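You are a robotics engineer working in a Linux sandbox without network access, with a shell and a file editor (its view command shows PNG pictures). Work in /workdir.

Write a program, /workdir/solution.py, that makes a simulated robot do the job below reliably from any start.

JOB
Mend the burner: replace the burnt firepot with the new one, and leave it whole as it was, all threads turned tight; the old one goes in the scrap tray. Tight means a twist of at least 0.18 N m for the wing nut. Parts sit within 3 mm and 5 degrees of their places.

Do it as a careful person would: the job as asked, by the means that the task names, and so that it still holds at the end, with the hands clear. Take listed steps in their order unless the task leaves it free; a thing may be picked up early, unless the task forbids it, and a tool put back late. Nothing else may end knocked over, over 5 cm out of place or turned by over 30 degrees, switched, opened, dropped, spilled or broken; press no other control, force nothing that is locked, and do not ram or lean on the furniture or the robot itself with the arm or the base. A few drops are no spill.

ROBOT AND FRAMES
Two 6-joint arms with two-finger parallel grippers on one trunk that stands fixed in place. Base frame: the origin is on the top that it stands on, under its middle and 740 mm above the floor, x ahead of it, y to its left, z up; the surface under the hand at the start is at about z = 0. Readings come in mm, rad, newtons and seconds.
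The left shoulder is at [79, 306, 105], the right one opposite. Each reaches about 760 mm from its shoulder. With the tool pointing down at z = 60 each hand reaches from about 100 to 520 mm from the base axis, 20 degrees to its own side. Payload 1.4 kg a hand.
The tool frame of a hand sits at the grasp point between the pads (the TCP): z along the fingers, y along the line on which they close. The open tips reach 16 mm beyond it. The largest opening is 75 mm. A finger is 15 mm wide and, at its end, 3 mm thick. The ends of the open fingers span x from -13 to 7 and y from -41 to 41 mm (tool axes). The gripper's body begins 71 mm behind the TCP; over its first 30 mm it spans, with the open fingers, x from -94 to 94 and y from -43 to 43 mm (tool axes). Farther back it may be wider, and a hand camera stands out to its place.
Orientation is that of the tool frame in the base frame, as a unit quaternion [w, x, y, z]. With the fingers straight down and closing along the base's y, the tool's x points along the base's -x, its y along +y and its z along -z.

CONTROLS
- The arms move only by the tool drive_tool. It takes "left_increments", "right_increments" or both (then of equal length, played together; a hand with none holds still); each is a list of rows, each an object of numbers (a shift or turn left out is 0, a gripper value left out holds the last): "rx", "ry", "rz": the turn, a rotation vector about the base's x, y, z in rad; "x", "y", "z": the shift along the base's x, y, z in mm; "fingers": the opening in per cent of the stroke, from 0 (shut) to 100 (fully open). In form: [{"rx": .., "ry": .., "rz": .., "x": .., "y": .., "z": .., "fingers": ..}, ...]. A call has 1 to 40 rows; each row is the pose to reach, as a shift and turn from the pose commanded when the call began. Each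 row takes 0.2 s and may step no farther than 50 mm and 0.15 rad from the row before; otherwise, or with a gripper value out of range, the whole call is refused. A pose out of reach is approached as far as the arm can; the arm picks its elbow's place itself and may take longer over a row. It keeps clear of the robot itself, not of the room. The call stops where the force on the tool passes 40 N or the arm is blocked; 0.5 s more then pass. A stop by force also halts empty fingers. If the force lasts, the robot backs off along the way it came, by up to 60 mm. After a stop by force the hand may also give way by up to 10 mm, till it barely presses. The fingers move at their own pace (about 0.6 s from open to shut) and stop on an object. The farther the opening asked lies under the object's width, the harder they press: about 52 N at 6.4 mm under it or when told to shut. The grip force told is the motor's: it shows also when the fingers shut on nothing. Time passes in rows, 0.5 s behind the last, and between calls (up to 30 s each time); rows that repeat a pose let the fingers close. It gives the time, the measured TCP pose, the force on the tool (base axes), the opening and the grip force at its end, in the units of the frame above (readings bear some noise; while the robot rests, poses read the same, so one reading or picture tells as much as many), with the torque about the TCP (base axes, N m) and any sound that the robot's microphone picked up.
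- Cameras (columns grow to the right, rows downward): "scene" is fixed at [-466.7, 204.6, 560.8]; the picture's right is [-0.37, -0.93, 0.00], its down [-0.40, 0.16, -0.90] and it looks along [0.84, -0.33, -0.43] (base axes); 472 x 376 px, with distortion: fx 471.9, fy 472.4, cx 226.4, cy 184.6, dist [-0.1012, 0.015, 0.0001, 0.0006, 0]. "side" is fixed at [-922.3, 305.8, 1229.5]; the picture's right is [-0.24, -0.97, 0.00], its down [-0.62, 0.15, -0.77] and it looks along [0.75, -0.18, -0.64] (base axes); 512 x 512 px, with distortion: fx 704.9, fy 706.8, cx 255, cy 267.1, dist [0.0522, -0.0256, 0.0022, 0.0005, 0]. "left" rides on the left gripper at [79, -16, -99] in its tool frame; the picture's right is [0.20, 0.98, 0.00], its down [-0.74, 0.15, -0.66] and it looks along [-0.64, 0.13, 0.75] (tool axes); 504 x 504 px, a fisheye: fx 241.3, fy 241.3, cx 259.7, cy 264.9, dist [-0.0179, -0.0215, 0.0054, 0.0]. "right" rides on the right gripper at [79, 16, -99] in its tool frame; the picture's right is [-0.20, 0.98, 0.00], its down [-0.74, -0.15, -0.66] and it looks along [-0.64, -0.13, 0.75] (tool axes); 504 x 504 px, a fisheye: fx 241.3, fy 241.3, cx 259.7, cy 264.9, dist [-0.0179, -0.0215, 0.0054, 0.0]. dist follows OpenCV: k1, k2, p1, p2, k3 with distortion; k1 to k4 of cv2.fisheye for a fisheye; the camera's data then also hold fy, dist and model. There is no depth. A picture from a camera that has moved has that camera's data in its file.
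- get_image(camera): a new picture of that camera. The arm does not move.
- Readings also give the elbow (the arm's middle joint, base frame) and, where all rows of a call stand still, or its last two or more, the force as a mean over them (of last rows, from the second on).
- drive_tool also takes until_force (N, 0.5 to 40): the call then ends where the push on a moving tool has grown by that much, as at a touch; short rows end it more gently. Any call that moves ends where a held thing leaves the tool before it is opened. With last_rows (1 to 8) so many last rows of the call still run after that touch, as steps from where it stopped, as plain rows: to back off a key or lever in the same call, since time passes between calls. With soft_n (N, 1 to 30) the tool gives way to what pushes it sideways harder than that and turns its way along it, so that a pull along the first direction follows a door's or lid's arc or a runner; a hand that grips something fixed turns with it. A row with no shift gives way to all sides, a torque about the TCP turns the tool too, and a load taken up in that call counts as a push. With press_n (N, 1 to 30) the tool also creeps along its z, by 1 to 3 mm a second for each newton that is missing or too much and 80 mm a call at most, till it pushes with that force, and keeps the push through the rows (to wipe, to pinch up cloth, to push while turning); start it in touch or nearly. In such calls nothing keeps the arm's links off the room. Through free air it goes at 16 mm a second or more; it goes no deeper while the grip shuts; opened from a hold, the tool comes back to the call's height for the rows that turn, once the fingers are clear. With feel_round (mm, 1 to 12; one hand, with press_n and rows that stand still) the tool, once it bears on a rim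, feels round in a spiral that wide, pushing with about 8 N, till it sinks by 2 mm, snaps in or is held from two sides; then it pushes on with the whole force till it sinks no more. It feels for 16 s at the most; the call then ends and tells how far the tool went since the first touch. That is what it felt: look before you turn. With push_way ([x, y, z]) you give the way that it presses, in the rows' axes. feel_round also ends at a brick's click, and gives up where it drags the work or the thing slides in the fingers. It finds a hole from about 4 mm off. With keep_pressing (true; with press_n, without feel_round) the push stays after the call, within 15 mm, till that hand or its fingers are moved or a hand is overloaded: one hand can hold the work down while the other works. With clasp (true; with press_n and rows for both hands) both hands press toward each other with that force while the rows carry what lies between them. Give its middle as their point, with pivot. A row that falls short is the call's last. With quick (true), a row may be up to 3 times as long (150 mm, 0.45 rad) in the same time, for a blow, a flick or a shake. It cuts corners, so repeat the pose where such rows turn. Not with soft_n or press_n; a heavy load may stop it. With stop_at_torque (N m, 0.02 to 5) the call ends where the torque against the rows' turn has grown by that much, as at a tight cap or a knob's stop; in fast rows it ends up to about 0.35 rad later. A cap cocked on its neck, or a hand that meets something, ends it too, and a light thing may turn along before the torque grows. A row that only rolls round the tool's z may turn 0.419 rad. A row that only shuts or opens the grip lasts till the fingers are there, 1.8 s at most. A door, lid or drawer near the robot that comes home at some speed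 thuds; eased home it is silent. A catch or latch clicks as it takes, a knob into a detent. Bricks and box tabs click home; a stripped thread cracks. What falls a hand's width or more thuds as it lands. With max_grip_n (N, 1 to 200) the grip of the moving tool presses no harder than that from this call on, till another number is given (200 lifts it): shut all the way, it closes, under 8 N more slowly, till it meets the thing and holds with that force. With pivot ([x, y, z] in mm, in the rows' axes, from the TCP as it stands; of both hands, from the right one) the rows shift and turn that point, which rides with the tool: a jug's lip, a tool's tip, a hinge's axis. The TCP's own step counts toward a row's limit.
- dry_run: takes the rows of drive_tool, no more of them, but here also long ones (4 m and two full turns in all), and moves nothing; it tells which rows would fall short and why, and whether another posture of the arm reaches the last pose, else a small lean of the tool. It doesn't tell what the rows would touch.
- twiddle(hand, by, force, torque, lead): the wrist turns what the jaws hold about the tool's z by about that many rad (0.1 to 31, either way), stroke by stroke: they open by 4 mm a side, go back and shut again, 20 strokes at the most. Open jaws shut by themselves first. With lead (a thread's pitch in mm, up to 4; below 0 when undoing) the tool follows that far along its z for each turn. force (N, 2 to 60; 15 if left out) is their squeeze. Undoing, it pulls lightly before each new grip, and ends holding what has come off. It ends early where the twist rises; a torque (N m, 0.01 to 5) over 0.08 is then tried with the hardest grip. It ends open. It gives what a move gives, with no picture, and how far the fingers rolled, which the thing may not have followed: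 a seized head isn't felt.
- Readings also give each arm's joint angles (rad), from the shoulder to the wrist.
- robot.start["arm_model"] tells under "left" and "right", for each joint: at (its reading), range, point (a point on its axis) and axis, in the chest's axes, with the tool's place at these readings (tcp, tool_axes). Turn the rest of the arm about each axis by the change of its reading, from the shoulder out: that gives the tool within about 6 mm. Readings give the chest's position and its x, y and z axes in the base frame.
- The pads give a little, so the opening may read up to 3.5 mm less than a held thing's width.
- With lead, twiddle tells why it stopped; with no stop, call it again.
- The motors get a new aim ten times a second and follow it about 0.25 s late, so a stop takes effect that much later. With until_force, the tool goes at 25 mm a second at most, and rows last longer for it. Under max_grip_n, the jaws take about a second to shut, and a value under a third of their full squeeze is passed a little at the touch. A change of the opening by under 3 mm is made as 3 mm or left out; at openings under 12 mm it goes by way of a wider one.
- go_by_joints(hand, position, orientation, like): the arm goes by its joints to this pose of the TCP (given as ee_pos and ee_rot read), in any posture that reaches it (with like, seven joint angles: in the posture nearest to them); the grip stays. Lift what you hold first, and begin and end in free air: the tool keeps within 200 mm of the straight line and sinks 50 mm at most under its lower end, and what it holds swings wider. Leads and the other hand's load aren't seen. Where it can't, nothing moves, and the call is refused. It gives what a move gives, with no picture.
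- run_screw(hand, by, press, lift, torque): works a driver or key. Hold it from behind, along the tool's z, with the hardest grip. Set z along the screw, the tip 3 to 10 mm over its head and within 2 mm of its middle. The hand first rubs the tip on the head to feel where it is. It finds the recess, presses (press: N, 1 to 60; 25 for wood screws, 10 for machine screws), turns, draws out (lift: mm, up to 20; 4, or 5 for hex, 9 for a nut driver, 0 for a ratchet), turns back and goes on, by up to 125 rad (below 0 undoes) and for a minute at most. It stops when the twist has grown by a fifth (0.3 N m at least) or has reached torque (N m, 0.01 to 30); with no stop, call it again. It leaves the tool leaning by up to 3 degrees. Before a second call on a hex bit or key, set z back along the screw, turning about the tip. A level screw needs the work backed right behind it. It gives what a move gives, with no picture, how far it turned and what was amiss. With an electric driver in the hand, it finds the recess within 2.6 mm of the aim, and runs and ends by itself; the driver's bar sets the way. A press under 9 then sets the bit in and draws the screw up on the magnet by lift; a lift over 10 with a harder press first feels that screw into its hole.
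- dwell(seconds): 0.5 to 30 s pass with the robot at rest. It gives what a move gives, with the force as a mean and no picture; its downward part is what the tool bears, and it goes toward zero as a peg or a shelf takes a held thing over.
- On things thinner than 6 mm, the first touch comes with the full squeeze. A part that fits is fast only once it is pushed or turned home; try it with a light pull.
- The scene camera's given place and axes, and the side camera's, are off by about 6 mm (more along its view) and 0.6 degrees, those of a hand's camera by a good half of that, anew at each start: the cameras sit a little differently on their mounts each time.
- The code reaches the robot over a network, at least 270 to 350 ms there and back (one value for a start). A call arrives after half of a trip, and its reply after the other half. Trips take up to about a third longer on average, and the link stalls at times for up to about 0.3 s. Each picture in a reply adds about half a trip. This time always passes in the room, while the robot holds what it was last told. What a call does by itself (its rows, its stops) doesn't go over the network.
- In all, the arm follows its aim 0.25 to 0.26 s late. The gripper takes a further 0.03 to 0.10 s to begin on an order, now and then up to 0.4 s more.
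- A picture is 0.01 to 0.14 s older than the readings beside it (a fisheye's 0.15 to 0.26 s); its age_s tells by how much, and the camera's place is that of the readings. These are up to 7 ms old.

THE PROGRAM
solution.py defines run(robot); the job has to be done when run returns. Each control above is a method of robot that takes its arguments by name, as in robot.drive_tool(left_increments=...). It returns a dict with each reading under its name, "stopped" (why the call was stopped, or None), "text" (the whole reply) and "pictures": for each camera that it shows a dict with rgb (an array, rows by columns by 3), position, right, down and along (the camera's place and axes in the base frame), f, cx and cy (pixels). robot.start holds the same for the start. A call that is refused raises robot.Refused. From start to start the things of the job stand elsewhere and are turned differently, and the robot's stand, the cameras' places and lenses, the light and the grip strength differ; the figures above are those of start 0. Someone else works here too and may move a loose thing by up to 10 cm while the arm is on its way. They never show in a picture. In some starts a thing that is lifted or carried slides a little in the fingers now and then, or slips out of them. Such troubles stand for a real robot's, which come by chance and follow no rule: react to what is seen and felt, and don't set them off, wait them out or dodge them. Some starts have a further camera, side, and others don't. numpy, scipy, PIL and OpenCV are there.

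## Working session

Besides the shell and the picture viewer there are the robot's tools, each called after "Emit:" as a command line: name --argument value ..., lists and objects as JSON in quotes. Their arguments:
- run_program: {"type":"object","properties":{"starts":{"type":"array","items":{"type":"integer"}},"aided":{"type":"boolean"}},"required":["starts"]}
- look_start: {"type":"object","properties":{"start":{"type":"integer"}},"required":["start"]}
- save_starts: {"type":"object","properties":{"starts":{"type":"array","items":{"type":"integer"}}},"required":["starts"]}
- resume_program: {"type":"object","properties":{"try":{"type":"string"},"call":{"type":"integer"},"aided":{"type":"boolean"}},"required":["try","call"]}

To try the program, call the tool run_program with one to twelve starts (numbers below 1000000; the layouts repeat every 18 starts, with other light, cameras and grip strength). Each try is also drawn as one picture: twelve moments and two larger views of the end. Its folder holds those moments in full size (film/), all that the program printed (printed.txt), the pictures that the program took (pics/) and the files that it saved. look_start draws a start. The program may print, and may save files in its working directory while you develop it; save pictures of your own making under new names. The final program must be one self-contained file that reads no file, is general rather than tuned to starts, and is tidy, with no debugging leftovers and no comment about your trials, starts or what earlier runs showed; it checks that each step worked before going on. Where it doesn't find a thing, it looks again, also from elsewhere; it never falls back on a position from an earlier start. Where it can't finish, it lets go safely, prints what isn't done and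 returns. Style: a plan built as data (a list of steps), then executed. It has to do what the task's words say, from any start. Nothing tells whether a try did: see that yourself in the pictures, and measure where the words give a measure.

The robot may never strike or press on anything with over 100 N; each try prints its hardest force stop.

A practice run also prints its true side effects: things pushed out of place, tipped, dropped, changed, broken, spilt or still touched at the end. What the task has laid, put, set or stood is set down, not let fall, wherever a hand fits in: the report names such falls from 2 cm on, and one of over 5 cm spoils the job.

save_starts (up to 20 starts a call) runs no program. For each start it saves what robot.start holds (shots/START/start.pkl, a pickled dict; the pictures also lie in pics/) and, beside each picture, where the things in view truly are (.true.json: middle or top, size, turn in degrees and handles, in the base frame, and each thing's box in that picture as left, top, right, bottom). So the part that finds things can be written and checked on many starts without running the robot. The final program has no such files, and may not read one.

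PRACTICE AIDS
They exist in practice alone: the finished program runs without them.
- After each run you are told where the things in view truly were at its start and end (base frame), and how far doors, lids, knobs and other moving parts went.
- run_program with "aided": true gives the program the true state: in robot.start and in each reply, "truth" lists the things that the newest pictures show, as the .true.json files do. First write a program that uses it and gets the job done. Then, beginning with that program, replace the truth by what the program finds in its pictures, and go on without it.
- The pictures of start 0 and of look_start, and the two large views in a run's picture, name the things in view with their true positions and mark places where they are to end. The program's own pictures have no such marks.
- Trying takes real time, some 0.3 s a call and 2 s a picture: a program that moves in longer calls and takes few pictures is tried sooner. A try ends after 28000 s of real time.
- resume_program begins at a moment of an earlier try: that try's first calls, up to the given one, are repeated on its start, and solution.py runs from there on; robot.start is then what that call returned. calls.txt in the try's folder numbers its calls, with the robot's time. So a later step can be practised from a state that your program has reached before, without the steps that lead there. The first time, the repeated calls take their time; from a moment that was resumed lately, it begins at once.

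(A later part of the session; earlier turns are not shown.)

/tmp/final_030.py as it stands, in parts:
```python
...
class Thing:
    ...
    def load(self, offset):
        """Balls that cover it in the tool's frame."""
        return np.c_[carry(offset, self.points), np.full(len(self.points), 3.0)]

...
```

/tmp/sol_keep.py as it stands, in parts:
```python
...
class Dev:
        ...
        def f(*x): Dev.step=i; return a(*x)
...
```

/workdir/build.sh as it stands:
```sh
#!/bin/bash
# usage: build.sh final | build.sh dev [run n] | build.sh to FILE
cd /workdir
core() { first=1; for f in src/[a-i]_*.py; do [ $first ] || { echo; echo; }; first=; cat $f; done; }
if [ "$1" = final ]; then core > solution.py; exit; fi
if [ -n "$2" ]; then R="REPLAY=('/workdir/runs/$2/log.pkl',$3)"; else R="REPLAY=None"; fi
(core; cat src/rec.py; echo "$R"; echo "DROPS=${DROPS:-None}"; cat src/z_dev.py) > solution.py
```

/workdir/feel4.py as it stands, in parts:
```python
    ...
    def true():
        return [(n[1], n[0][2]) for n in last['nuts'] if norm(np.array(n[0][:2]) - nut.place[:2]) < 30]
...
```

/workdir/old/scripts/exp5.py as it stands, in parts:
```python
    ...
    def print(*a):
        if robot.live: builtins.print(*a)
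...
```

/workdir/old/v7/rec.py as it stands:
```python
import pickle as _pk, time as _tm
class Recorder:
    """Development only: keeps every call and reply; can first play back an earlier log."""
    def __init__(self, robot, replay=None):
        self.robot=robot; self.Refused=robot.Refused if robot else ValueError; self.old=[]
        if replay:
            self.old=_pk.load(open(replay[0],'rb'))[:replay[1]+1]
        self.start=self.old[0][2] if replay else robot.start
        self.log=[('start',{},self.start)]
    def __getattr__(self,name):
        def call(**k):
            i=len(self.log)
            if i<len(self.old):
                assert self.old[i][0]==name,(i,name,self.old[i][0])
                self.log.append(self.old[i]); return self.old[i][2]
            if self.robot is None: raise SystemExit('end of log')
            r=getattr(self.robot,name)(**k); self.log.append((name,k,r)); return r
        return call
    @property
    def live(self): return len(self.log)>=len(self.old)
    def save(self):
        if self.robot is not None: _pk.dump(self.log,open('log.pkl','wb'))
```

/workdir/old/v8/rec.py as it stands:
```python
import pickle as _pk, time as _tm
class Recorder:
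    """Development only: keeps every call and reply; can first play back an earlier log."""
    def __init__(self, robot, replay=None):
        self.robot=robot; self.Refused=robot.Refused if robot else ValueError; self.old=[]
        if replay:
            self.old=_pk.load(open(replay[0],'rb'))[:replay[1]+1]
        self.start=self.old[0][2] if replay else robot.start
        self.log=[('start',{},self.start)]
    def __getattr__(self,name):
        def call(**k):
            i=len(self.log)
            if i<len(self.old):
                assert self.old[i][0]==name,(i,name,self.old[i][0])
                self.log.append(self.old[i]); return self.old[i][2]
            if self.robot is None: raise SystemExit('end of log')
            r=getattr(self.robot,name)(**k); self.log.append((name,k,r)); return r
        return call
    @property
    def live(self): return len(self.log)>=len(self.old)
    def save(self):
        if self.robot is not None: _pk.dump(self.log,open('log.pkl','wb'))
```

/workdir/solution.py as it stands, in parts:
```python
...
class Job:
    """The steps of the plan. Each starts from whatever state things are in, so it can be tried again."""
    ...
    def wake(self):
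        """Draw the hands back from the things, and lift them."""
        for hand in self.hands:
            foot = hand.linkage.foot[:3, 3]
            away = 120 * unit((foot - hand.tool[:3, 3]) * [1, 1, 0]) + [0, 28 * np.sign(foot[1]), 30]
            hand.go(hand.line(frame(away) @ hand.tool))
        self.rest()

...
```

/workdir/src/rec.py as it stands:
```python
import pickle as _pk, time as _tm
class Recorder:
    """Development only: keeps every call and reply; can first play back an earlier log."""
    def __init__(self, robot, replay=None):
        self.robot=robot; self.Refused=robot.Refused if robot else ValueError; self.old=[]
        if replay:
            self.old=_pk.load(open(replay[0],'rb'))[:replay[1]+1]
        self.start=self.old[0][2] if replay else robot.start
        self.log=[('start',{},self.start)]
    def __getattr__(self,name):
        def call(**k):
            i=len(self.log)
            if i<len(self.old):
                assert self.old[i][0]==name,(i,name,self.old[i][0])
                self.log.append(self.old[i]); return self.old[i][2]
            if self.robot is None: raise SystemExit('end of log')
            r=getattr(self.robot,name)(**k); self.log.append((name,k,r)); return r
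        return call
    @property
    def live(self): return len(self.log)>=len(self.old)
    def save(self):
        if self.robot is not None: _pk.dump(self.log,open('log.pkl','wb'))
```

View /workdir/runs/037_start147/film.png

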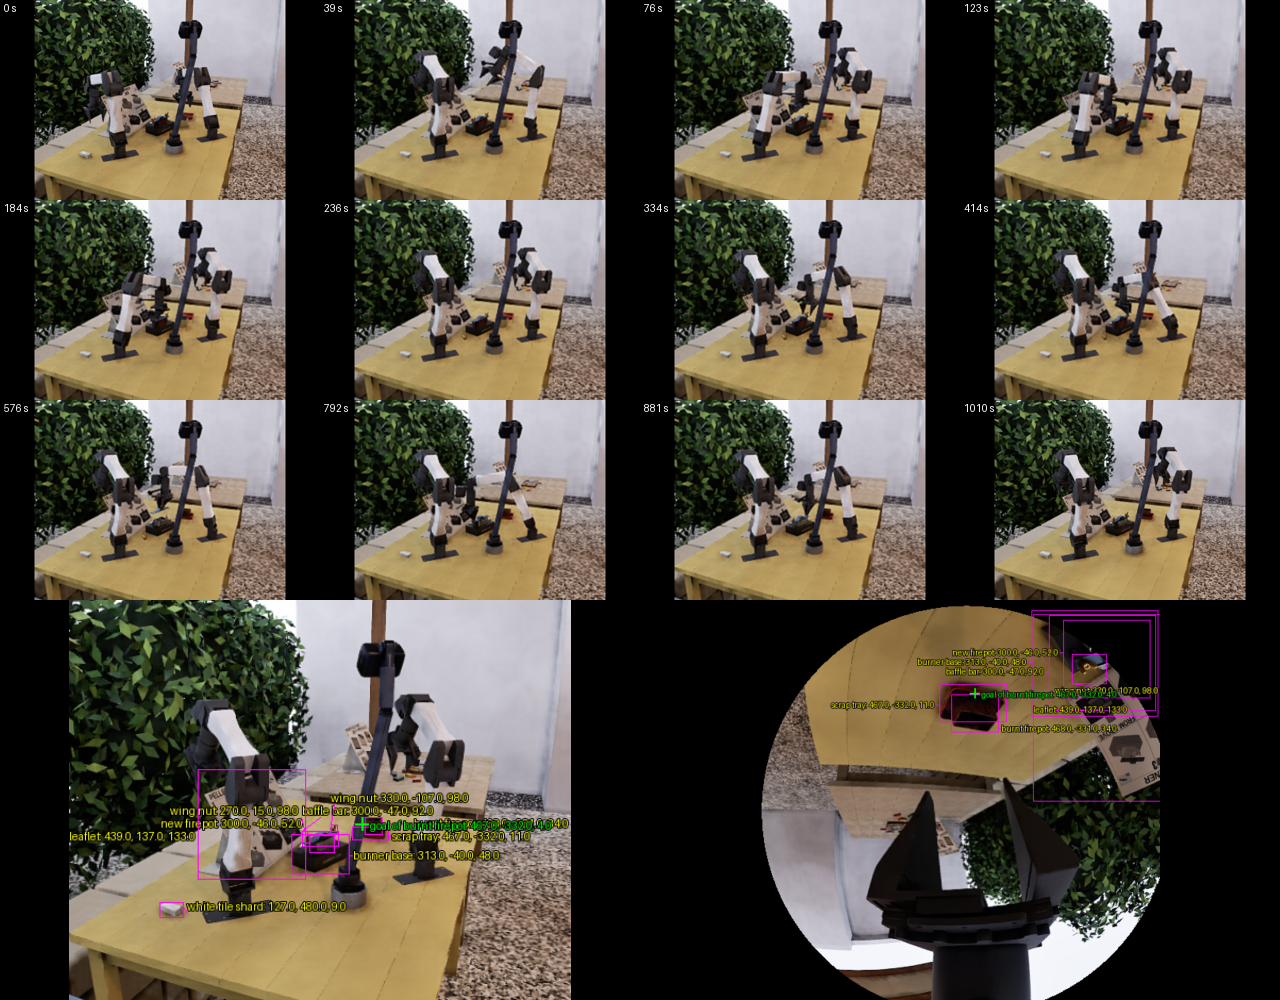

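View /workdir/runs/037_start157/film.png

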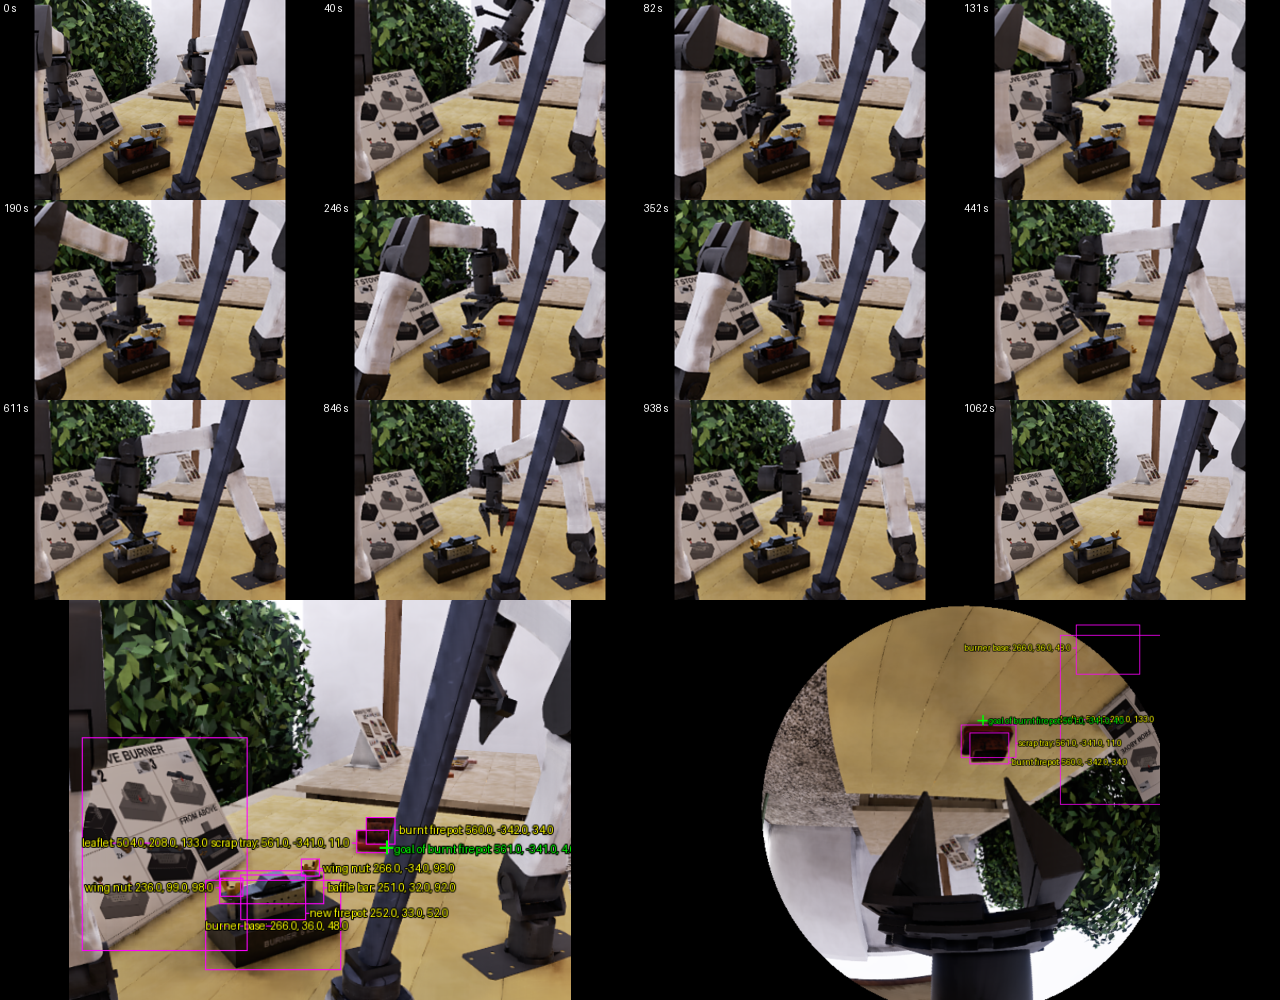

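```bash
cd /workdir; cat > /tmp/lf.py <<'E'
import cv2, glob, numpy as np
fs = sorted(glob.glob('/workdir/runs/037_start147/film/*.png'))
ims = [cv2.imread(f) for f in fs]
print(ims[0].shape)
h, w = ims[0].shape[:2]
box = (slice(int(.30*h), int(.76*h)), slice(int(.17*w), int(.58*w)))
t = [cv2.resize(i[box], None, fx=2.2, fy=2.2, interpolation=cv2.INTER_CUBIC) for i in ims]
t = [cv2.putText(i, f.split('/')[-1], (4, 16), 0, .55, (0, 255, 255), 2) for i, f in zip(t, fs)]
cv2.imwrite('/tmp/lf147.png', np.vstack([np.hstack([t[i] for i in r]) for r in ((0, 1, 2), (3, 5, 11))]))
E
./py /tmp/lf.py; head -14 runs/037_start147/calls.txt; ls runs/037_start147/pics | grep -v json | head -24 | tr '\n' ' '; tail -1 runs/037_start152/calls.txt; sed -n 1695,1745p solution.py
```

```text
(400, 640, 3)
1 2.0 s drive_tool
2 4.3 s drive_tool
3 7.1 s drive_tool
4 9.4 s drive_tool
5 12.5 s drive_tool
6 12.8 s get_image
7 15.6 s drive_tool
8 15.9 s get_image
9 20.8 s drive_tool
10 21.1 s get_image
11 23.9 s drive_tool
12 24.2 s get_image
13 27.6 s drive_tool
14 30.9 s drive_tool
000_left.png 000_right.png 000_scene.png 000_side.png 008_left.png 010_left.png 013_left.png 015_left.png 019_right.png 022_right.png 025_right.png 027_right.png 033_left.png 036_left.png 038_left.png 040_left.png 042_left.png 046_left.png 052_left.png 066_left.png 077_left.png 088_left.png 100_left.png 103_left.png 455 1037.2 s drive_tool
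        self.random = np.random.default_rng(0)
        self.busy = None
        self.failed = []

    # -- looking

    def wake(self):
        """Draw the hands back from the things, and lift them."""
        for hand in self.hands:
            foot = hand.linkage.foot[:3, 3]
            away = 120 * unit((foot - hand.tool[:3, 3]) * [1, 1, 0]) + [0, 28 * np.sign(foot[1]), 30]
            hand.go(hand.line(frame(away) @ hand.tool))
        self.rest()

    def rest(self):
        for hand in self.hands:
            self.room.settle(hand)

    def overview(self, views):
        pictures = []
        for hand, (swing, roll) in itertools.product(self.hands, views):
            self.room.travel(hand, high_posture(-swing * np.sign(hand.linkage.foot[1, 3]), roll))
            pictures.append(hand.look())
        return pictures

    def survey(self):
        """Find burner, tray, new pot and leaflet, and chart the free table."""
        pictures, wanted = [], [self.things[name] for name in ("burner", "tray", "new pot")]
        for views in OVERVIEWS:
            pictures += self.overview(views)
            for hand in self.hands:
                hand.find_mount(pictures)
            wanted = [thing for thing in wanted if not self.eyes.discover(pictures, thing)]
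            if not wanted:
                break
        else:
            raise Trouble("I can't find the " + " and the ".join(thing.name for thing in wanted))
        views = [(picture, picture.pose_at(self.eyes.belief.mean)) for picture in pictures]
        bare = bare_table(views)
        self.eyes.free_table = CELL * ndimage.distance_transform_edt(np.pad(bare > 0.5, 1))[1:-1, 1:-1]
        pose, score = leaflet_pose(views, bare)
        if score > 0.45:
            self.things["leaflet"].set(None, pose)

    def watch(self, hand, *things):
        """Take a picture, and learn from it about these things and the hand's load; tells whether the last one shows."""
        if hand.load and not hand.holds(hand.load):
            raise Trouble("the %s has left the fingers" % hand.load.name)
        picture, shows = hand.look(), False
        for thing in filter(None, (hand.load, *things)):
            shows = self.eyes.see(picture, thing)
```

Emit:
save_starts --starts '[147,152,157]'

```text
shots/147: start.pkl, pics/000_scene.true.json, pics/000_right.true.json, pics/000_left.true.json, pics/000_side.true.json
shots/152: start.pkl, pics/000_scene.true.json, pics/000_right.true.json, pics/000_left.true.json, pics/000_side.true.json
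shots/157: start.pkl, pics/000_scene.true.json, pics/000_right.true.json, pics/000_left.true.json, pics/000_side.true.json
```

View /tmp/lf147.png

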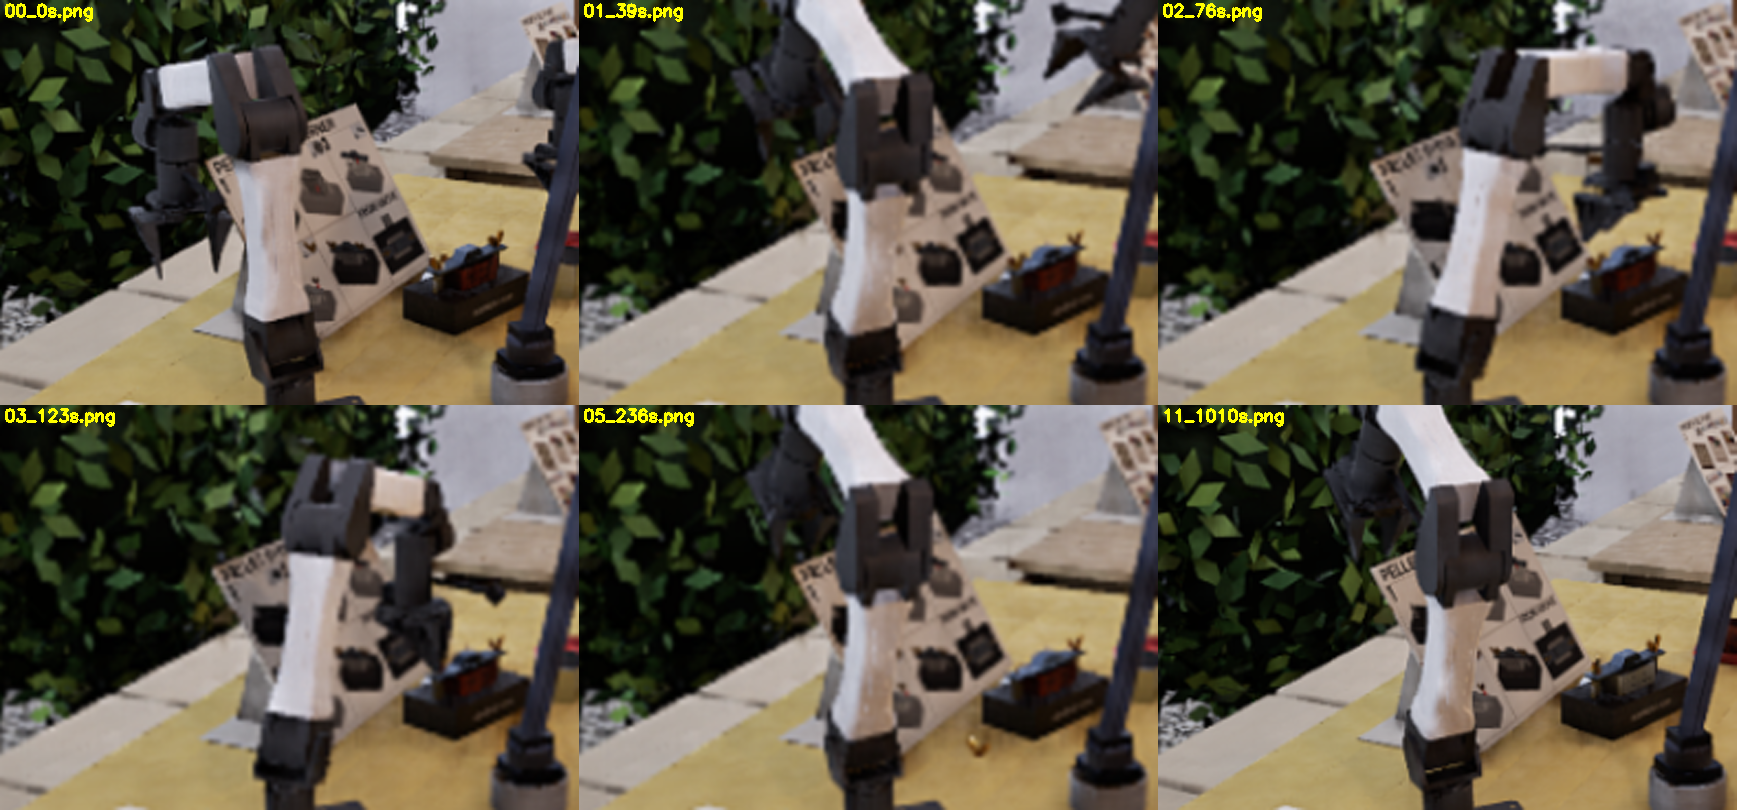

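```bash
cd /workdir; head -5 feel5.py; echo "147 152 157" > feel_starts.txt; cat > /tmp/trace_leaf.py <<'E'


def run(robot):
    """Practice only: tell when the leaflet moves."""
    state = {'n': 0, 'at': None}
    class Done(BaseException):
        pass
    def wrap(name):
        def call(**k):
            r = getattr(robot, name)(**k)
            state['n'] += 1
            for t in r.get('truth', []):
                if t['name'] == 'leaflet':
                    at = (tuple(t['centre']), t['yaw'])
                    if at != state['at']:
                        print(state['n'], name, r.get('t'), at, r.get('left_ee_pos'), r.get('left_force'))
                        state['at'] = at
            if state['n'] > 130:
                raise Done
            return r
        return staticmethod(call)
    class R:
        start, Refused, drive_tool, get_image = robot.start, robot.Refused, wrap('drive_tool'), wrap('get_image')
    try:
        plain_run(R)
    except Done:
        pass
E
grep -n "robot\.[a-z_]*(" /tmp/final_030.py | cut -c1-140; ./py - <<'E'
import pickle, json
s = pickle.load(open('/workdir/shots/147/start.pkl','rb'))
print(s['left_ee_pos'], s['right_ee_pos'])
d = json.load(open('/workdir/shots/147/pics/000_scene.true.json'))
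d = d if isinstance(d, list) else d['things']
print([t for t in d if t['name']=='leaflet'])
E
```

```text
def run(robot):
    import pickle
    if 'arm_model' not in robot.start:
762:            reply = self.robot.drive_tool(**{self.side + "_increments": increments}, **options)
876:        return self.frame_picture(self.robot.get_image(camera=self.side)["pictures"][self.side])
[297.4, 377.4, 135.7] [398.3, -295.4, 116.8]
[{'name': 'leaflet', 'centre': [447.0, 142.0, 133.0], 'size': [420.0, 193.0, 265.0], 'yaw': -49.0, 'tilt': 0, 'foot_top_z': [0.0, 265.0], 'box': [119, 158, 221, 260]}]
```

```bash
cd /workdir; cat > wake1.py <<'E'


def run(robot):
    """Practice only: tell when the leaflet moves in the opening moves."""
    open('/workdir/feel_starts.txt').read()
    state = {'n': 0, 'at': None}
    def note(r):
        for t in r.get('truth', []):
            if t['name'] == 'leaflet':
                at = (tuple(t['centre']), t['yaw'])
                if at != state['at']:
                    print(state['n'], at, r.get('left_ee_pos'), r.get('left_force'))
                    state['at'] = at
    def wrap(name):
        def call(**k):
            r = getattr(robot, name)(**k)
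            state['n'] += 1
            note(r)
            return r
        return staticmethod(call)
    class R:
        start, Refused, drive_tool, get_image = robot.start, robot.Refused, wrap('drive_tool'), wrap('get_image')
    note(robot.start)
    job = Job(R)
    job.wake()
E
cat /tmp/final_030.py wake1.py > solution.py
```

```text
(no output)
```

Emit:
run_program --starts '[147,165,183,201,219,237,255,273]' --aided true

```text
start 147: the program ran to its end; ended at 10 s after 4 calls; force stops 0; side effects: none; picture: runs/039_start147/film.png
truly, at the start (base frame, mm): burner base middle [313.0, -40.0, 48.0], turned -64.0 degrees; new firepot middle [312.0, -230.0, 30.0], turned 135.0 degrees; baffle bar middle [300.0, -46.0, 92.0], turned -64.0 degrees; wing nut middle [270.0, 15.0, 98.0], turned -64.0 degrees; wing nut middle [330.0, -107.0, 98.0], turned -64.0 degrees; burnt firepot middle [300.0, -46.0, 52.0], turned -64.0 degrees; scrap tray top [467.0, -332.0, 4.0], turned 51.0 degrees; scrap tray middle [467.0, -332.0, 11.0], turned 51.0 degrees; white tile shard middle [127.0, 480.0, 9.0], turned -136.0 degrees; leaflet middle [447.0, 142.0, 133.0], turned -49.0 degrees
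truly, at the end (base frame, mm): burner base middle [313.0, -40.0, 48.0], turned -64.0 degrees; new firepot middle [312.0, -230.0, 30.0], turned 135.0 degrees; baffle bar middle [300.0, -46.0, 92.0], turned -64.0 degrees; wing nut middle [270.0, 15.0, 98.0], turned -64.0 degrees; wing nut middle [330.0, -107.0, 98.0], turned -64.0 degrees; burnt firepot middle [300.0, -46.0, 52.0], turned -64.0 degrees; scrap tray top [467.0, -332.0, 4.0], turned 51.0 degrees; leaflet middle [438.0, 137.0, 133.0], turned -46.0 degrees; white tile shard middle [127.0, 480.0, 9.0], turned -136.0 degrees; scrap tray middle [467.0, -332.0, 11.0], turned 51.0 degrees
0 ((447.0, 142.0, 133.0), -49.0) [297.4, 377.4, 135.7] [0.4, 0.2, -0.2]
1 ((438.0, 137.0, 133.0), -46.0) [182.2, 368.4, 165.7] [2.2, -0.5, 1.5]

start 165: the program ran to its end; ended at 10 s after 4 calls; force stops 0; side effects: none; picture: runs/039_start165/film.png
truly, at the start (base frame, mm): burner base middle [313.0, -40.0, 48.0], turned -64.0 degrees; new firepot middle [312.0, -230.0, 30.0], turned 135.0 degrees; baffle bar middle [300.0, -46.0, 92.0], turned -64.0 degrees; wing nut middle [270.0, 15.0, 98.0], turned -64.0 degrees; wing nut middle [330.0, -107.0, 98.0], turned -64.0 degrees; burnt firepot middle [300.0, -46.0, 52.0], turned -64.0 degrees; scrap tray top [467.0, -332.0, 4.0], turned 51.0 degrees; scrap tray middle [467.0, -332.0, 11.0], turned 51.0 degrees; white tile shard middle [127.0, 480.0, 9.0], turned -136.0 degrees; leaflet middle [444.0, 139.0, 133.0], turned -47.0 degrees
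truly, at the end (base frame, mm): burner base middle [313.0, -40.0, 48.0], turned -64.0 degrees; new firepot middle [312.0, -230.0, 30.0], turned 135.0 degrees; baffle bar middle [300.0, -46.0, 92.0], turned -64.0 degrees; wing nut middle [270.0, 15.0, 98.0], turned -64.0 degrees; wing nut middle [330.0, -107.0, 98.0], turned -64.0 degrees; burnt firepot middle [300.0, -46.0, 52.0], turned -64.0 degrees; scrap tray top [467.0, -332.0, 4.0], turned 51.0 degrees; leaflet middle [443.0, 139.0, 133.0], turned -47.0 degrees; white tile shard middle [127.0, 480.0, 9.0], turned -136.0 degrees; scrap tray middle [467.0, -332.0, 11.0], turned 51.0 degrees
0 ((444.0, 139.0, 133.0), -47.0) [296.4, 380.2, 135.5] [0.5, 0.1, 0.2]
1 ((443.0, 139.0, 133.0), -47.0) [181.8, 370.3, 166.6] [2.1, -1.0, 2.4]

start 183: the program ran to its end; ended at 10 s after 4 calls; force stops 0; side effects: none; picture: runs/039_start183/film.png
truly, at the start (base frame, mm): burner base middle [313.0, -40.0, 48.0], turned -64.0 degrees; new firepot middle [312.0, -230.0, 30.0], turned 135.0 degrees; baffle bar middle [300.0, -46.0, 92.0], turned -64.0 degrees; wing nut middle [270.0, 15.0, 98.0], turned -64.0 degrees; wing nut middle [330.0, -107.0, 98.0], turned -64.0 degrees; burnt firepot middle [300.0, -46.0, 52.0], turned -64.0 degrees; scrap tray top [467.0, -332.0, 4.0], turned 51.0 degrees; scrap tray middle [467.0, -332.0, 11.0], turned 51.0 degrees; white tile shard middle [127.0, 480.0, 9.0], turned -136.0 degrees; leaflet middle [446.0, 143.0, 133.0], turned -49.0 degrees
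truly, at the end (base frame, mm): burner base middle [313.0, -40.0, 48.0], turned -64.0 degrees; new firepot middle [312.0, -230.0, 30.0], turned 135.0 degrees; baffle bar middle [300.0, -46.0, 92.0], turned -64.0 degrees; wing nut middle [270.0, 15.0, 98.0], turned -64.0 degrees; wing nut middle [330.0, -107.0, 98.0], turned -64.0 degrees; burnt firepot middle [300.0, -46.0, 52.0], turned -64.0 degrees; scrap tray top [467.0, -332.0, 4.0], turned 51.0 degrees; leaflet middle [442.0, 140.0, 133.0], turned -47.0 degrees; white tile shard middle [127.0, 480.0, 9.0], turned -136.0 degrees; scrap tray middle [467.0, -332.0, 11.0], turned 51.0 degrees
0 ((446.0, 143.0, 133.0), -49.0) [293.4, 378.9, 131.0] [-0.5, -0.9, 0.5]
1 ((442.0, 140.0, 133.0), -47.0) [179.5, 368.4, 161.3] [0.6, -0.4, 0.3]

start 201: the program ran to its end; ended at 10 s after 4 calls; force stops 0; side effects: none; picture: runs/039_start201/film.png
truly, at the start (base frame, mm): burner base middle [313.0, -40.0, 48.0], turned -64.0 degrees; new firepot middle [312.0, -230.0, 30.0], turned 135.0 degrees; baffle bar middle [300.0, -46.0, 92.0], turned -64.0 degrees; wing nut middle [270.0, 15.0, 98.0], turned -64.0 degrees; wing nut middle [330.0, -107.0, 98.0], turned -64.0 degrees; burnt firepot middle [300.0, -46.0, 52.0], turned -64.0 degrees; scrap tray top [467.0, -332.0, 4.0], turned 51.0 degrees; scrap tray middle [467.0, -332.0, 11.0], turned 51.0 degrees; white tile shard middle [127.0, 480.0, 9.0], turned -136.0 degrees; leaflet middle [446.0, 142.0, 133.0], turned -48.0 degrees
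truly, at the end (base frame, mm): burner base middle [313.0, -40.0, 48.0], turned -64.0 degrees; new firepot middle [312.0, -230.0, 30.0], turned 135.0 degrees; baffle bar middle [300.0, -46.0, 92.0], turned -64.0 degrees; wing nut middle [270.0, 15.0, 98.0], turned -64.0 degrees; wing nut middle [330.0, -107.0, 98.0], turned -64.0 degrees; burnt firepot middle [300.0, -46.0, 52.0], turned -64.0 degrees; scrap tray top [467.0, -332.0, 4.0], turned 51.0 degrees; leaflet middle [442.0, 139.0, 133.0], turned -47.0 degrees; white tile shard middle [127.0, 480.0, 9.0], turned -136.0 degrees; scrap tray middle [467.0, -332.0, 11.0], turned 51.0 degrees
0 ((446.0, 142.0, 133.0), -48.0) [292.6, 376.8, 131.8] [0.1, -0.3, 0.6]
1 ((442.0, 139.0, 133.0), -47.0) [178.4, 366.6, 161.9] [1.3, -0.4, 1.6]

start 219: the program ran to its end; ended at 10 s after 4 calls; force stops 0; side effects: none; picture: runs/039_start219/film.png
truly, at the start (base frame, mm): burner base middle [313.0, -40.0, 48.0], turned -64.0 degrees; new firepot middle [312.0, -230.0, 30.0], turned 135.0 degrees; baffle bar middle [300.0, -46.0, 92.0], turned -64.0 degrees; wing nut middle [270.0, 15.0, 98.0], turned -64.0 degrees; wing nut middle [330.0, -107.0, 98.0], turned -64.0 degrees; burnt firepot middle [300.0, -46.0, 52.0], turned -64.0 degrees; scrap tray top [467.0, -332.0, 4.0], turned 51.0 degrees; scrap tray middle [467.0, -332.0, 11.0], turned 51.0 degrees; white tile shard middle [127.0, 480.0, 9.0], turned -136.0 degrees; leaflet middle [444.0, 139.0, 133.0], turned -47.0 degrees
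truly, at the end (base frame, mm): burner base middle [313.0, -40.0, 48.0], turned -64.0 degrees; new firepot middle [312.0, -230.0, 30.0], turned 135.0 degrees; baffle bar middle [300.0, -46.0, 92.0], turned -64.0 degrees; wing nut middle [270.0, 15.0, 98.0], turned -64.0 degrees; wing nut middle [330.0, -107.0, 98.0], turned -64.0 degrees; burnt firepot middle [300.0, -46.0, 52.0], turned -64.0 degrees; scrap tray top [467.0, -332.0, 4.0], turned 51.0 degrees; leaflet middle [444.0, 139.0, 133.0], turned -47.0 degrees; white tile shard middle [127.0, 480.0, 9.0], turned -136.0 degrees; scrap tray middle [467.0, -332.0, 11.0], turned 51.0 degrees
0 ((444.0, 139.0, 133.0), -47.0) [291.7, 379.0, 131.6] [0.4, 0.3, 0.2]

start 237: the program ran to its end; ended at 10 s after 4 calls; force stops 0; side effects: none; picture: runs/039_start237/film.png
truly, at the start (base frame, mm): burner base middle [313.0, -40.0, 48.0], turned -64.0 degrees; new firepot middle [312.0, -230.0, 30.0], turned 135.0 degrees; baffle bar middle [300.0, -46.0, 92.0], turned -64.0 degrees; wing nut middle [270.0, 15.0, 98.0], turned -64.0 degrees; wing nut middle [330.0, -107.0, 98.0], turned -64.0 degrees; burnt firepot middle [300.0, -46.0, 52.0], turned -64.0 degrees; scrap tray top [467.0, -332.0, 4.0], turned 51.0 degrees; scrap tray middle [467.0, -332.0, 11.0], turned 51.0 degrees; white tile shard middle [127.0, 480.0, 9.0], turned -136.0 degrees; leaflet middle [444.0, 139.0, 133.0], turned -47.0 degrees
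truly, at the end (base frame, mm): burner base middle [313.0, -40.0, 48.0], turned -64.0 degrees; new firepot middle [312.0, -230.0, 30.0], turned 135.0 degrees; baffle bar middle [300.0, -46.0, 92.0], turned -64.0 degrees; wing nut middle [270.0, 15.0, 98.0], turned -64.0 degrees; wing nut middle [330.0, -107.0, 98.0], turned -64.0 degrees; burnt firepot middle [300.0, -46.0, 52.0], turned -64.0 degrees; scrap tray top [467.0, -332.0, 4.0], turned 51.0 degrees; leaflet middle [443.0, 138.0, 133.0], turned -47.0 degrees; scrap tray middle [467.0, -332.0, 11.0], turned 51.0 degrees; white tile shard middle [127.0, 480.0, 9.0], turned -136.0 degrees
0 ((444.0, 139.0, 133.0), -47.0) [293.4, 376.3, 127.9] [0.0, 0.0, 0.0]
1 ((443.0, 138.0, 133.0), -47.0) [177.3, 366.9, 159.6] [1.5, -0.2, 1.5]

start 255: the program ran to its end; ended at 10 s after 4 calls; force stops 0; side effects: none; picture: runs/039_start255/film.png
truly, at the start (base frame, mm): burner base middle [313.0, -40.0, 48.0], turned -64.0 degrees; new firepot middle [312.0, -230.0, 30.0], turned 135.0 degrees; baffle bar middle [300.0, -46.0, 92.0], turned -64.0 degrees; wing nut middle [270.0, 15.0, 98.0], turned -64.0 degrees; wing nut middle [330.0, -107.0, 98.0], turned -64.0 degrees; burnt firepot middle [300.0, -46.0, 52.0], turned -64.0 degrees; scrap tray top [467.0, -332.0, 4.0], turned 51.0 degrees; scrap tray middle [467.0, -332.0, 11.0], turned 51.0 degrees; white tile shard middle [127.0, 480.0, 9.0], turned -136.0 degrees; leaflet middle [445.0, 141.0, 133.0], turned -48.0 degrees
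truly, at the end (base frame, mm): burner base middle [313.0, -40.0, 48.0], turned -64.0 degrees; new firepot middle [312.0, -230.0, 30.0], turned 135.0 degrees; baffle bar middle [300.0, -46.0, 92.0], turned -64.0 degrees; wing nut middle [270.0, 15.0, 98.0], turned -64.0 degrees; wing nut middle [330.0, -107.0, 98.0], turned -64.0 degrees; burnt firepot middle [300.0, -46.0, 52.0], turned -64.0 degrees; scrap tray top [467.0, -332.0, 4.0], turned 51.0 degrees; leaflet middle [441.0, 138.0, 133.0], turned -47.0 degrees; scrap tray middle [467.0, -332.0, 11.0], turned 51.0 degrees; white tile shard middle [127.0, 480.0, 9.0], turned -136.0 degrees
0 ((445.0, 141.0, 133.0), -48.0) [297.4, 376.9, 134.3] [1.1, 0.5, 0.2]
1 ((441.0, 138.0, 133.0), -47.0) [181.4, 368.8, 165.4] [1.4, -1.0, 1.4]

start 273: the program ran to its end; ended at 10 s after 4 calls; force stops 0; side effects: none; picture: runs/039_start273/film.png
truly, at the start (base frame, mm): burner base middle [313.0, -40.0, 48.0], turned -64.0 degrees; new firepot middle [312.0, -230.0, 30.0], turned 135.0 degrees; baffle bar middle [300.0, -46.0, 92.0], turned -64.0 degrees; wing nut middle [270.0, 15.0, 98.0], turned -64.0 degrees; wing nut middle [330.0, -107.0, 98.0], turned -64.0 degrees; burnt firepot middle [300.0, -46.0, 52.0], turned -64.0 degrees; scrap tray top [467.0, -332.0, 4.0], turned 51.0 degrees; scrap tray middle [467.0, -332.0, 11.0], turned 51.0 degrees; white tile shard middle [127.0, 480.0, 9.0], turned -136.0 degrees; leaflet middle [444.0, 139.0, 133.0], turned -47.0 degrees
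truly, at the end (base frame, mm): burner base middle [313.0, -40.0, 48.0], turned -64.0 degrees; new firepot middle [312.0, -230.0, 30.0], turned 135.0 degrees; baffle bar middle [300.0, -46.0, 92.0], turned -64.0 degrees; wing nut middle [270.0, 15.0, 98.0], turned -64.0 degrees; wing nut middle [330.0, -107.0, 98.0], turned -64.0 degrees; burnt firepot middle [300.0, -46.0, 52.0], turned -64.0 degrees; scrap tray top [467.0, -332.0, 4.0], turned 51.0 degrees; leaflet middle [444.0, 139.0, 133.0], turned -47.0 degrees; white tile shard middle [127.0, 480.0, 9.0], turned -136.0 degrees; scrap tray middle [467.0, -332.0, 11.0], turned 51.0 degrees
0 ((444.0, 139.0, 133.0), -47.0) [292.2, 378.1, 130.4] [-0.1, -0.1, 0.7]
```

```bash
cd /workdir; echo "152 157" > feel_starts.txt; cat /tmp/final_030.py feel5.py > solution.py
```

```text
(no output)
```

Emit:
resume_program --try "037_start157" --call 480 --aided true

```text
start 157: the program ran to its end; ended at 1228 s after 88 calls; force stops 0; side effects: none; picture: runs/040_start157/film.png
truly, at the start (base frame, mm): burner base middle [266.0, 36.0, 48.0], turned -77.0 degrees; new firepot middle [432.0, -92.0, 30.0], turned 93.0 degrees; baffle bar middle [251.0, 32.0, 92.0], turned -77.0 degrees; wing nut middle [236.0, 99.0, 98.0], turned -77.0 degrees; wing nut middle [266.0, -34.0, 98.0], turned -77.0 degrees; burnt firepot middle [251.0, 32.0, 52.0], turned -77.0 degrees; scrap tray top [561.0, -341.0, 4.0], turned 62.0 degrees; leaflet middle [504.0, 208.0, 133.0], turned -44.0 degrees; scrap tray middle [561.0, -341.0, 11.0], turned 62.0 degrees; white tile shard middle [233.0, 445.0, 9.0], turned -136.0 degrees
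truly, at the end (base frame, mm): burner base middle [266.0, 36.0, 48.0], turned -78.0 degrees; new firepot middle [252.0, 33.0, 52.0], turned 102.0 degrees; baffle bar middle [251.0, 32.0, 92.0], turned -78.0 degrees; wing nut middle [236.0, 99.0, 98.0], turned 32.0 degrees; wing nut middle [266.0, -34.0, 98.0], turned -68.0 degrees; burnt firepot middle [560.0, -342.0, 34.0], turned -118.0 degrees; scrap tray top [561.0, -341.0, 4.0], turned 62.0 degrees; white tile shard middle [233.0, 445.0, 9.0], turned -136.0 degrees; leaflet middle [504.0, 208.0, 133.0], turned -44.0 degrees; scrap tray middle [561.0, -341.0, 11.0], turned 62.0 degrees
True [250.  41.  47.] -78.0
first nut at [238.  99.] gap 13.7: -0.01(40) 0.12(40) 0.13(40) 0.14(40) 0.09(40) 0.08(40) 0.07(40) 0.07(40) 0.10(40) 0.06(40) 0.03(40) 0.25(40) 0.38(39) 0.39(38) 0.42(37) 0.47(35) 0.45(34) 0.48(33) 0.54(32)
second nut at [258. -32.] gap 13.7: 0.00(-62) 0.00(-62) 0.11(-62) 0.11(-62) 0.10(-62) 0.06(-62) 0.03(-62) 0.03(-62) -0.02(-62) 0.09(-62) 0.23(-62) 0.42(-62) 0.40(-64) 0.49(-65) 0.46(-66) 0.55(-67)
```

Emit:
resume_program --try "037_start152" --call 455 --aided true

```text
start 152: the program ran to its end; ended at 1190 s after 82 calls; force stops 0; side effects: none; picture: runs/041_start152/film.png
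truly, at the start (base frame, mm): burner base middle [252.0, -53.0, 48.0], turned -46.0 degrees; new firepot middle [444.0, 173.0, 30.0], turned -95.0 degrees; baffle bar middle [242.0, -63.0, 92.0], turned -46.0 degrees; wing nut middle [194.0, -15.0, 98.0], turned -46.0 degrees; wing nut middle [289.0, -112.0, 98.0], turned -46.0 degrees; burnt firepot middle [242.0, -63.0, 52.0], turned -46.0 degrees; scrap tray top [471.0, -18.0, 4.0], turned -67.0 degrees; leaflet middle [378.0, 377.0, 133.0], turned -3.0 degrees; scrap tray middle [471.0, -18.0, 11.0], turned -67.0 degrees
truly, at the end (base frame, mm): burner base middle [253.0, -53.0, 48.0], turned -46.0 degrees; new firepot middle [242.0, -63.0, 52.0], turned -46.0 degrees; baffle bar middle [242.0, -63.0, 92.0], turned -46.0 degrees; wing nut middle [195.0, -14.0, 98.0], turned -33.0 degrees; wing nut middle [289.0, -112.0, 98.0], turned 121.0 degrees; burnt firepot middle [471.0, -17.0, 34.0], turned -82.0 degrees; scrap tray top [471.0, -18.0, 4.0], turned -67.0 degrees; leaflet middle [378.0, 377.0, 133.0], turned -3.0 degrees
True [244. -62.  47.] -48.0
first nut at [191. -16.] gap 13.8: -0.05(-27) 0.01(-27) 0.18(-27) 0.21(-27) 0.19(-27) 0.14(-27) 0.15(-27) 0.12(-27) 0.11(-27) 0.14(-27) 0.26(-27) 0.40(-28) 0.44(-29) 0.48(-30) 0.45(-31) 0.53(-32)
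second nut at [ 284. -117.] gap 13.8: -0.02(127) -0.09(127) 0.20(127) 0.24(126) 0.22(126) 0.13(126) 0.11(126) 0.11(126) 0.06(126) 0.13(126) 0.27(126) 0.39(126) 0.44(125) 0.43(123) 0.45(122) 0.56(121)
```

```bash
cd /workdir && ./build.sh final && cmp solution.py /tmp/final_030.py && cmp solution.py runs/037_start159/solution.py && echo "final restored"
```

```text
final restored
```

```bash
cd /workdir; for d in runs/030_start* runs/037_start*; do cmp -s solution.py $d/solution.py || echo "differs: $d"; done; ls -d runs/030_start* runs/037_start* | wc -l; grep -l "The burner is mended" runs/03[07]_start*/printed.txt | wc -l; grep "Trouble\|Not done" runs/03[07]_start*/printed.txt | sed 's#runs/##; s#/printed.txt##'; grep -ho "twist of [0-9.]*" runs/03[07]_start*/printed.txt | sort | sed -n '1p;$p'; grep -c "open(\|pickle\|truth" solution.py
```

```text
24
24
030_start135:Trouble: the bar isn't where it was
030_start138:Trouble: the right arm was stopped in row 1 (right hand): the held thing left the tool; the commanded pose is now the m
030_start138:Trouble: the right arm was stopped in row 1 (right hand): the held thing left the tool; the commanded pose is now the m
030_start138:Trouble: the first nut wasn't in sight
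030_start140:Trouble: the new pot isn't where it was
030_start149:Trouble: the right arm was stopped in row 2 (right hand): the held thing left the tool; the commanded pose is now the m
030_start149:Trouble: the first nut wasn't in sight
037_start150:Trouble: the new pot isn't where it was
037_start155:Trouble: the bar isn't where it was
037_start159:Trouble: the new pot isn't where it was
037_start159:Trouble: the new pot isn't where it was
twist of 0.24
twist of 0.42
0
```

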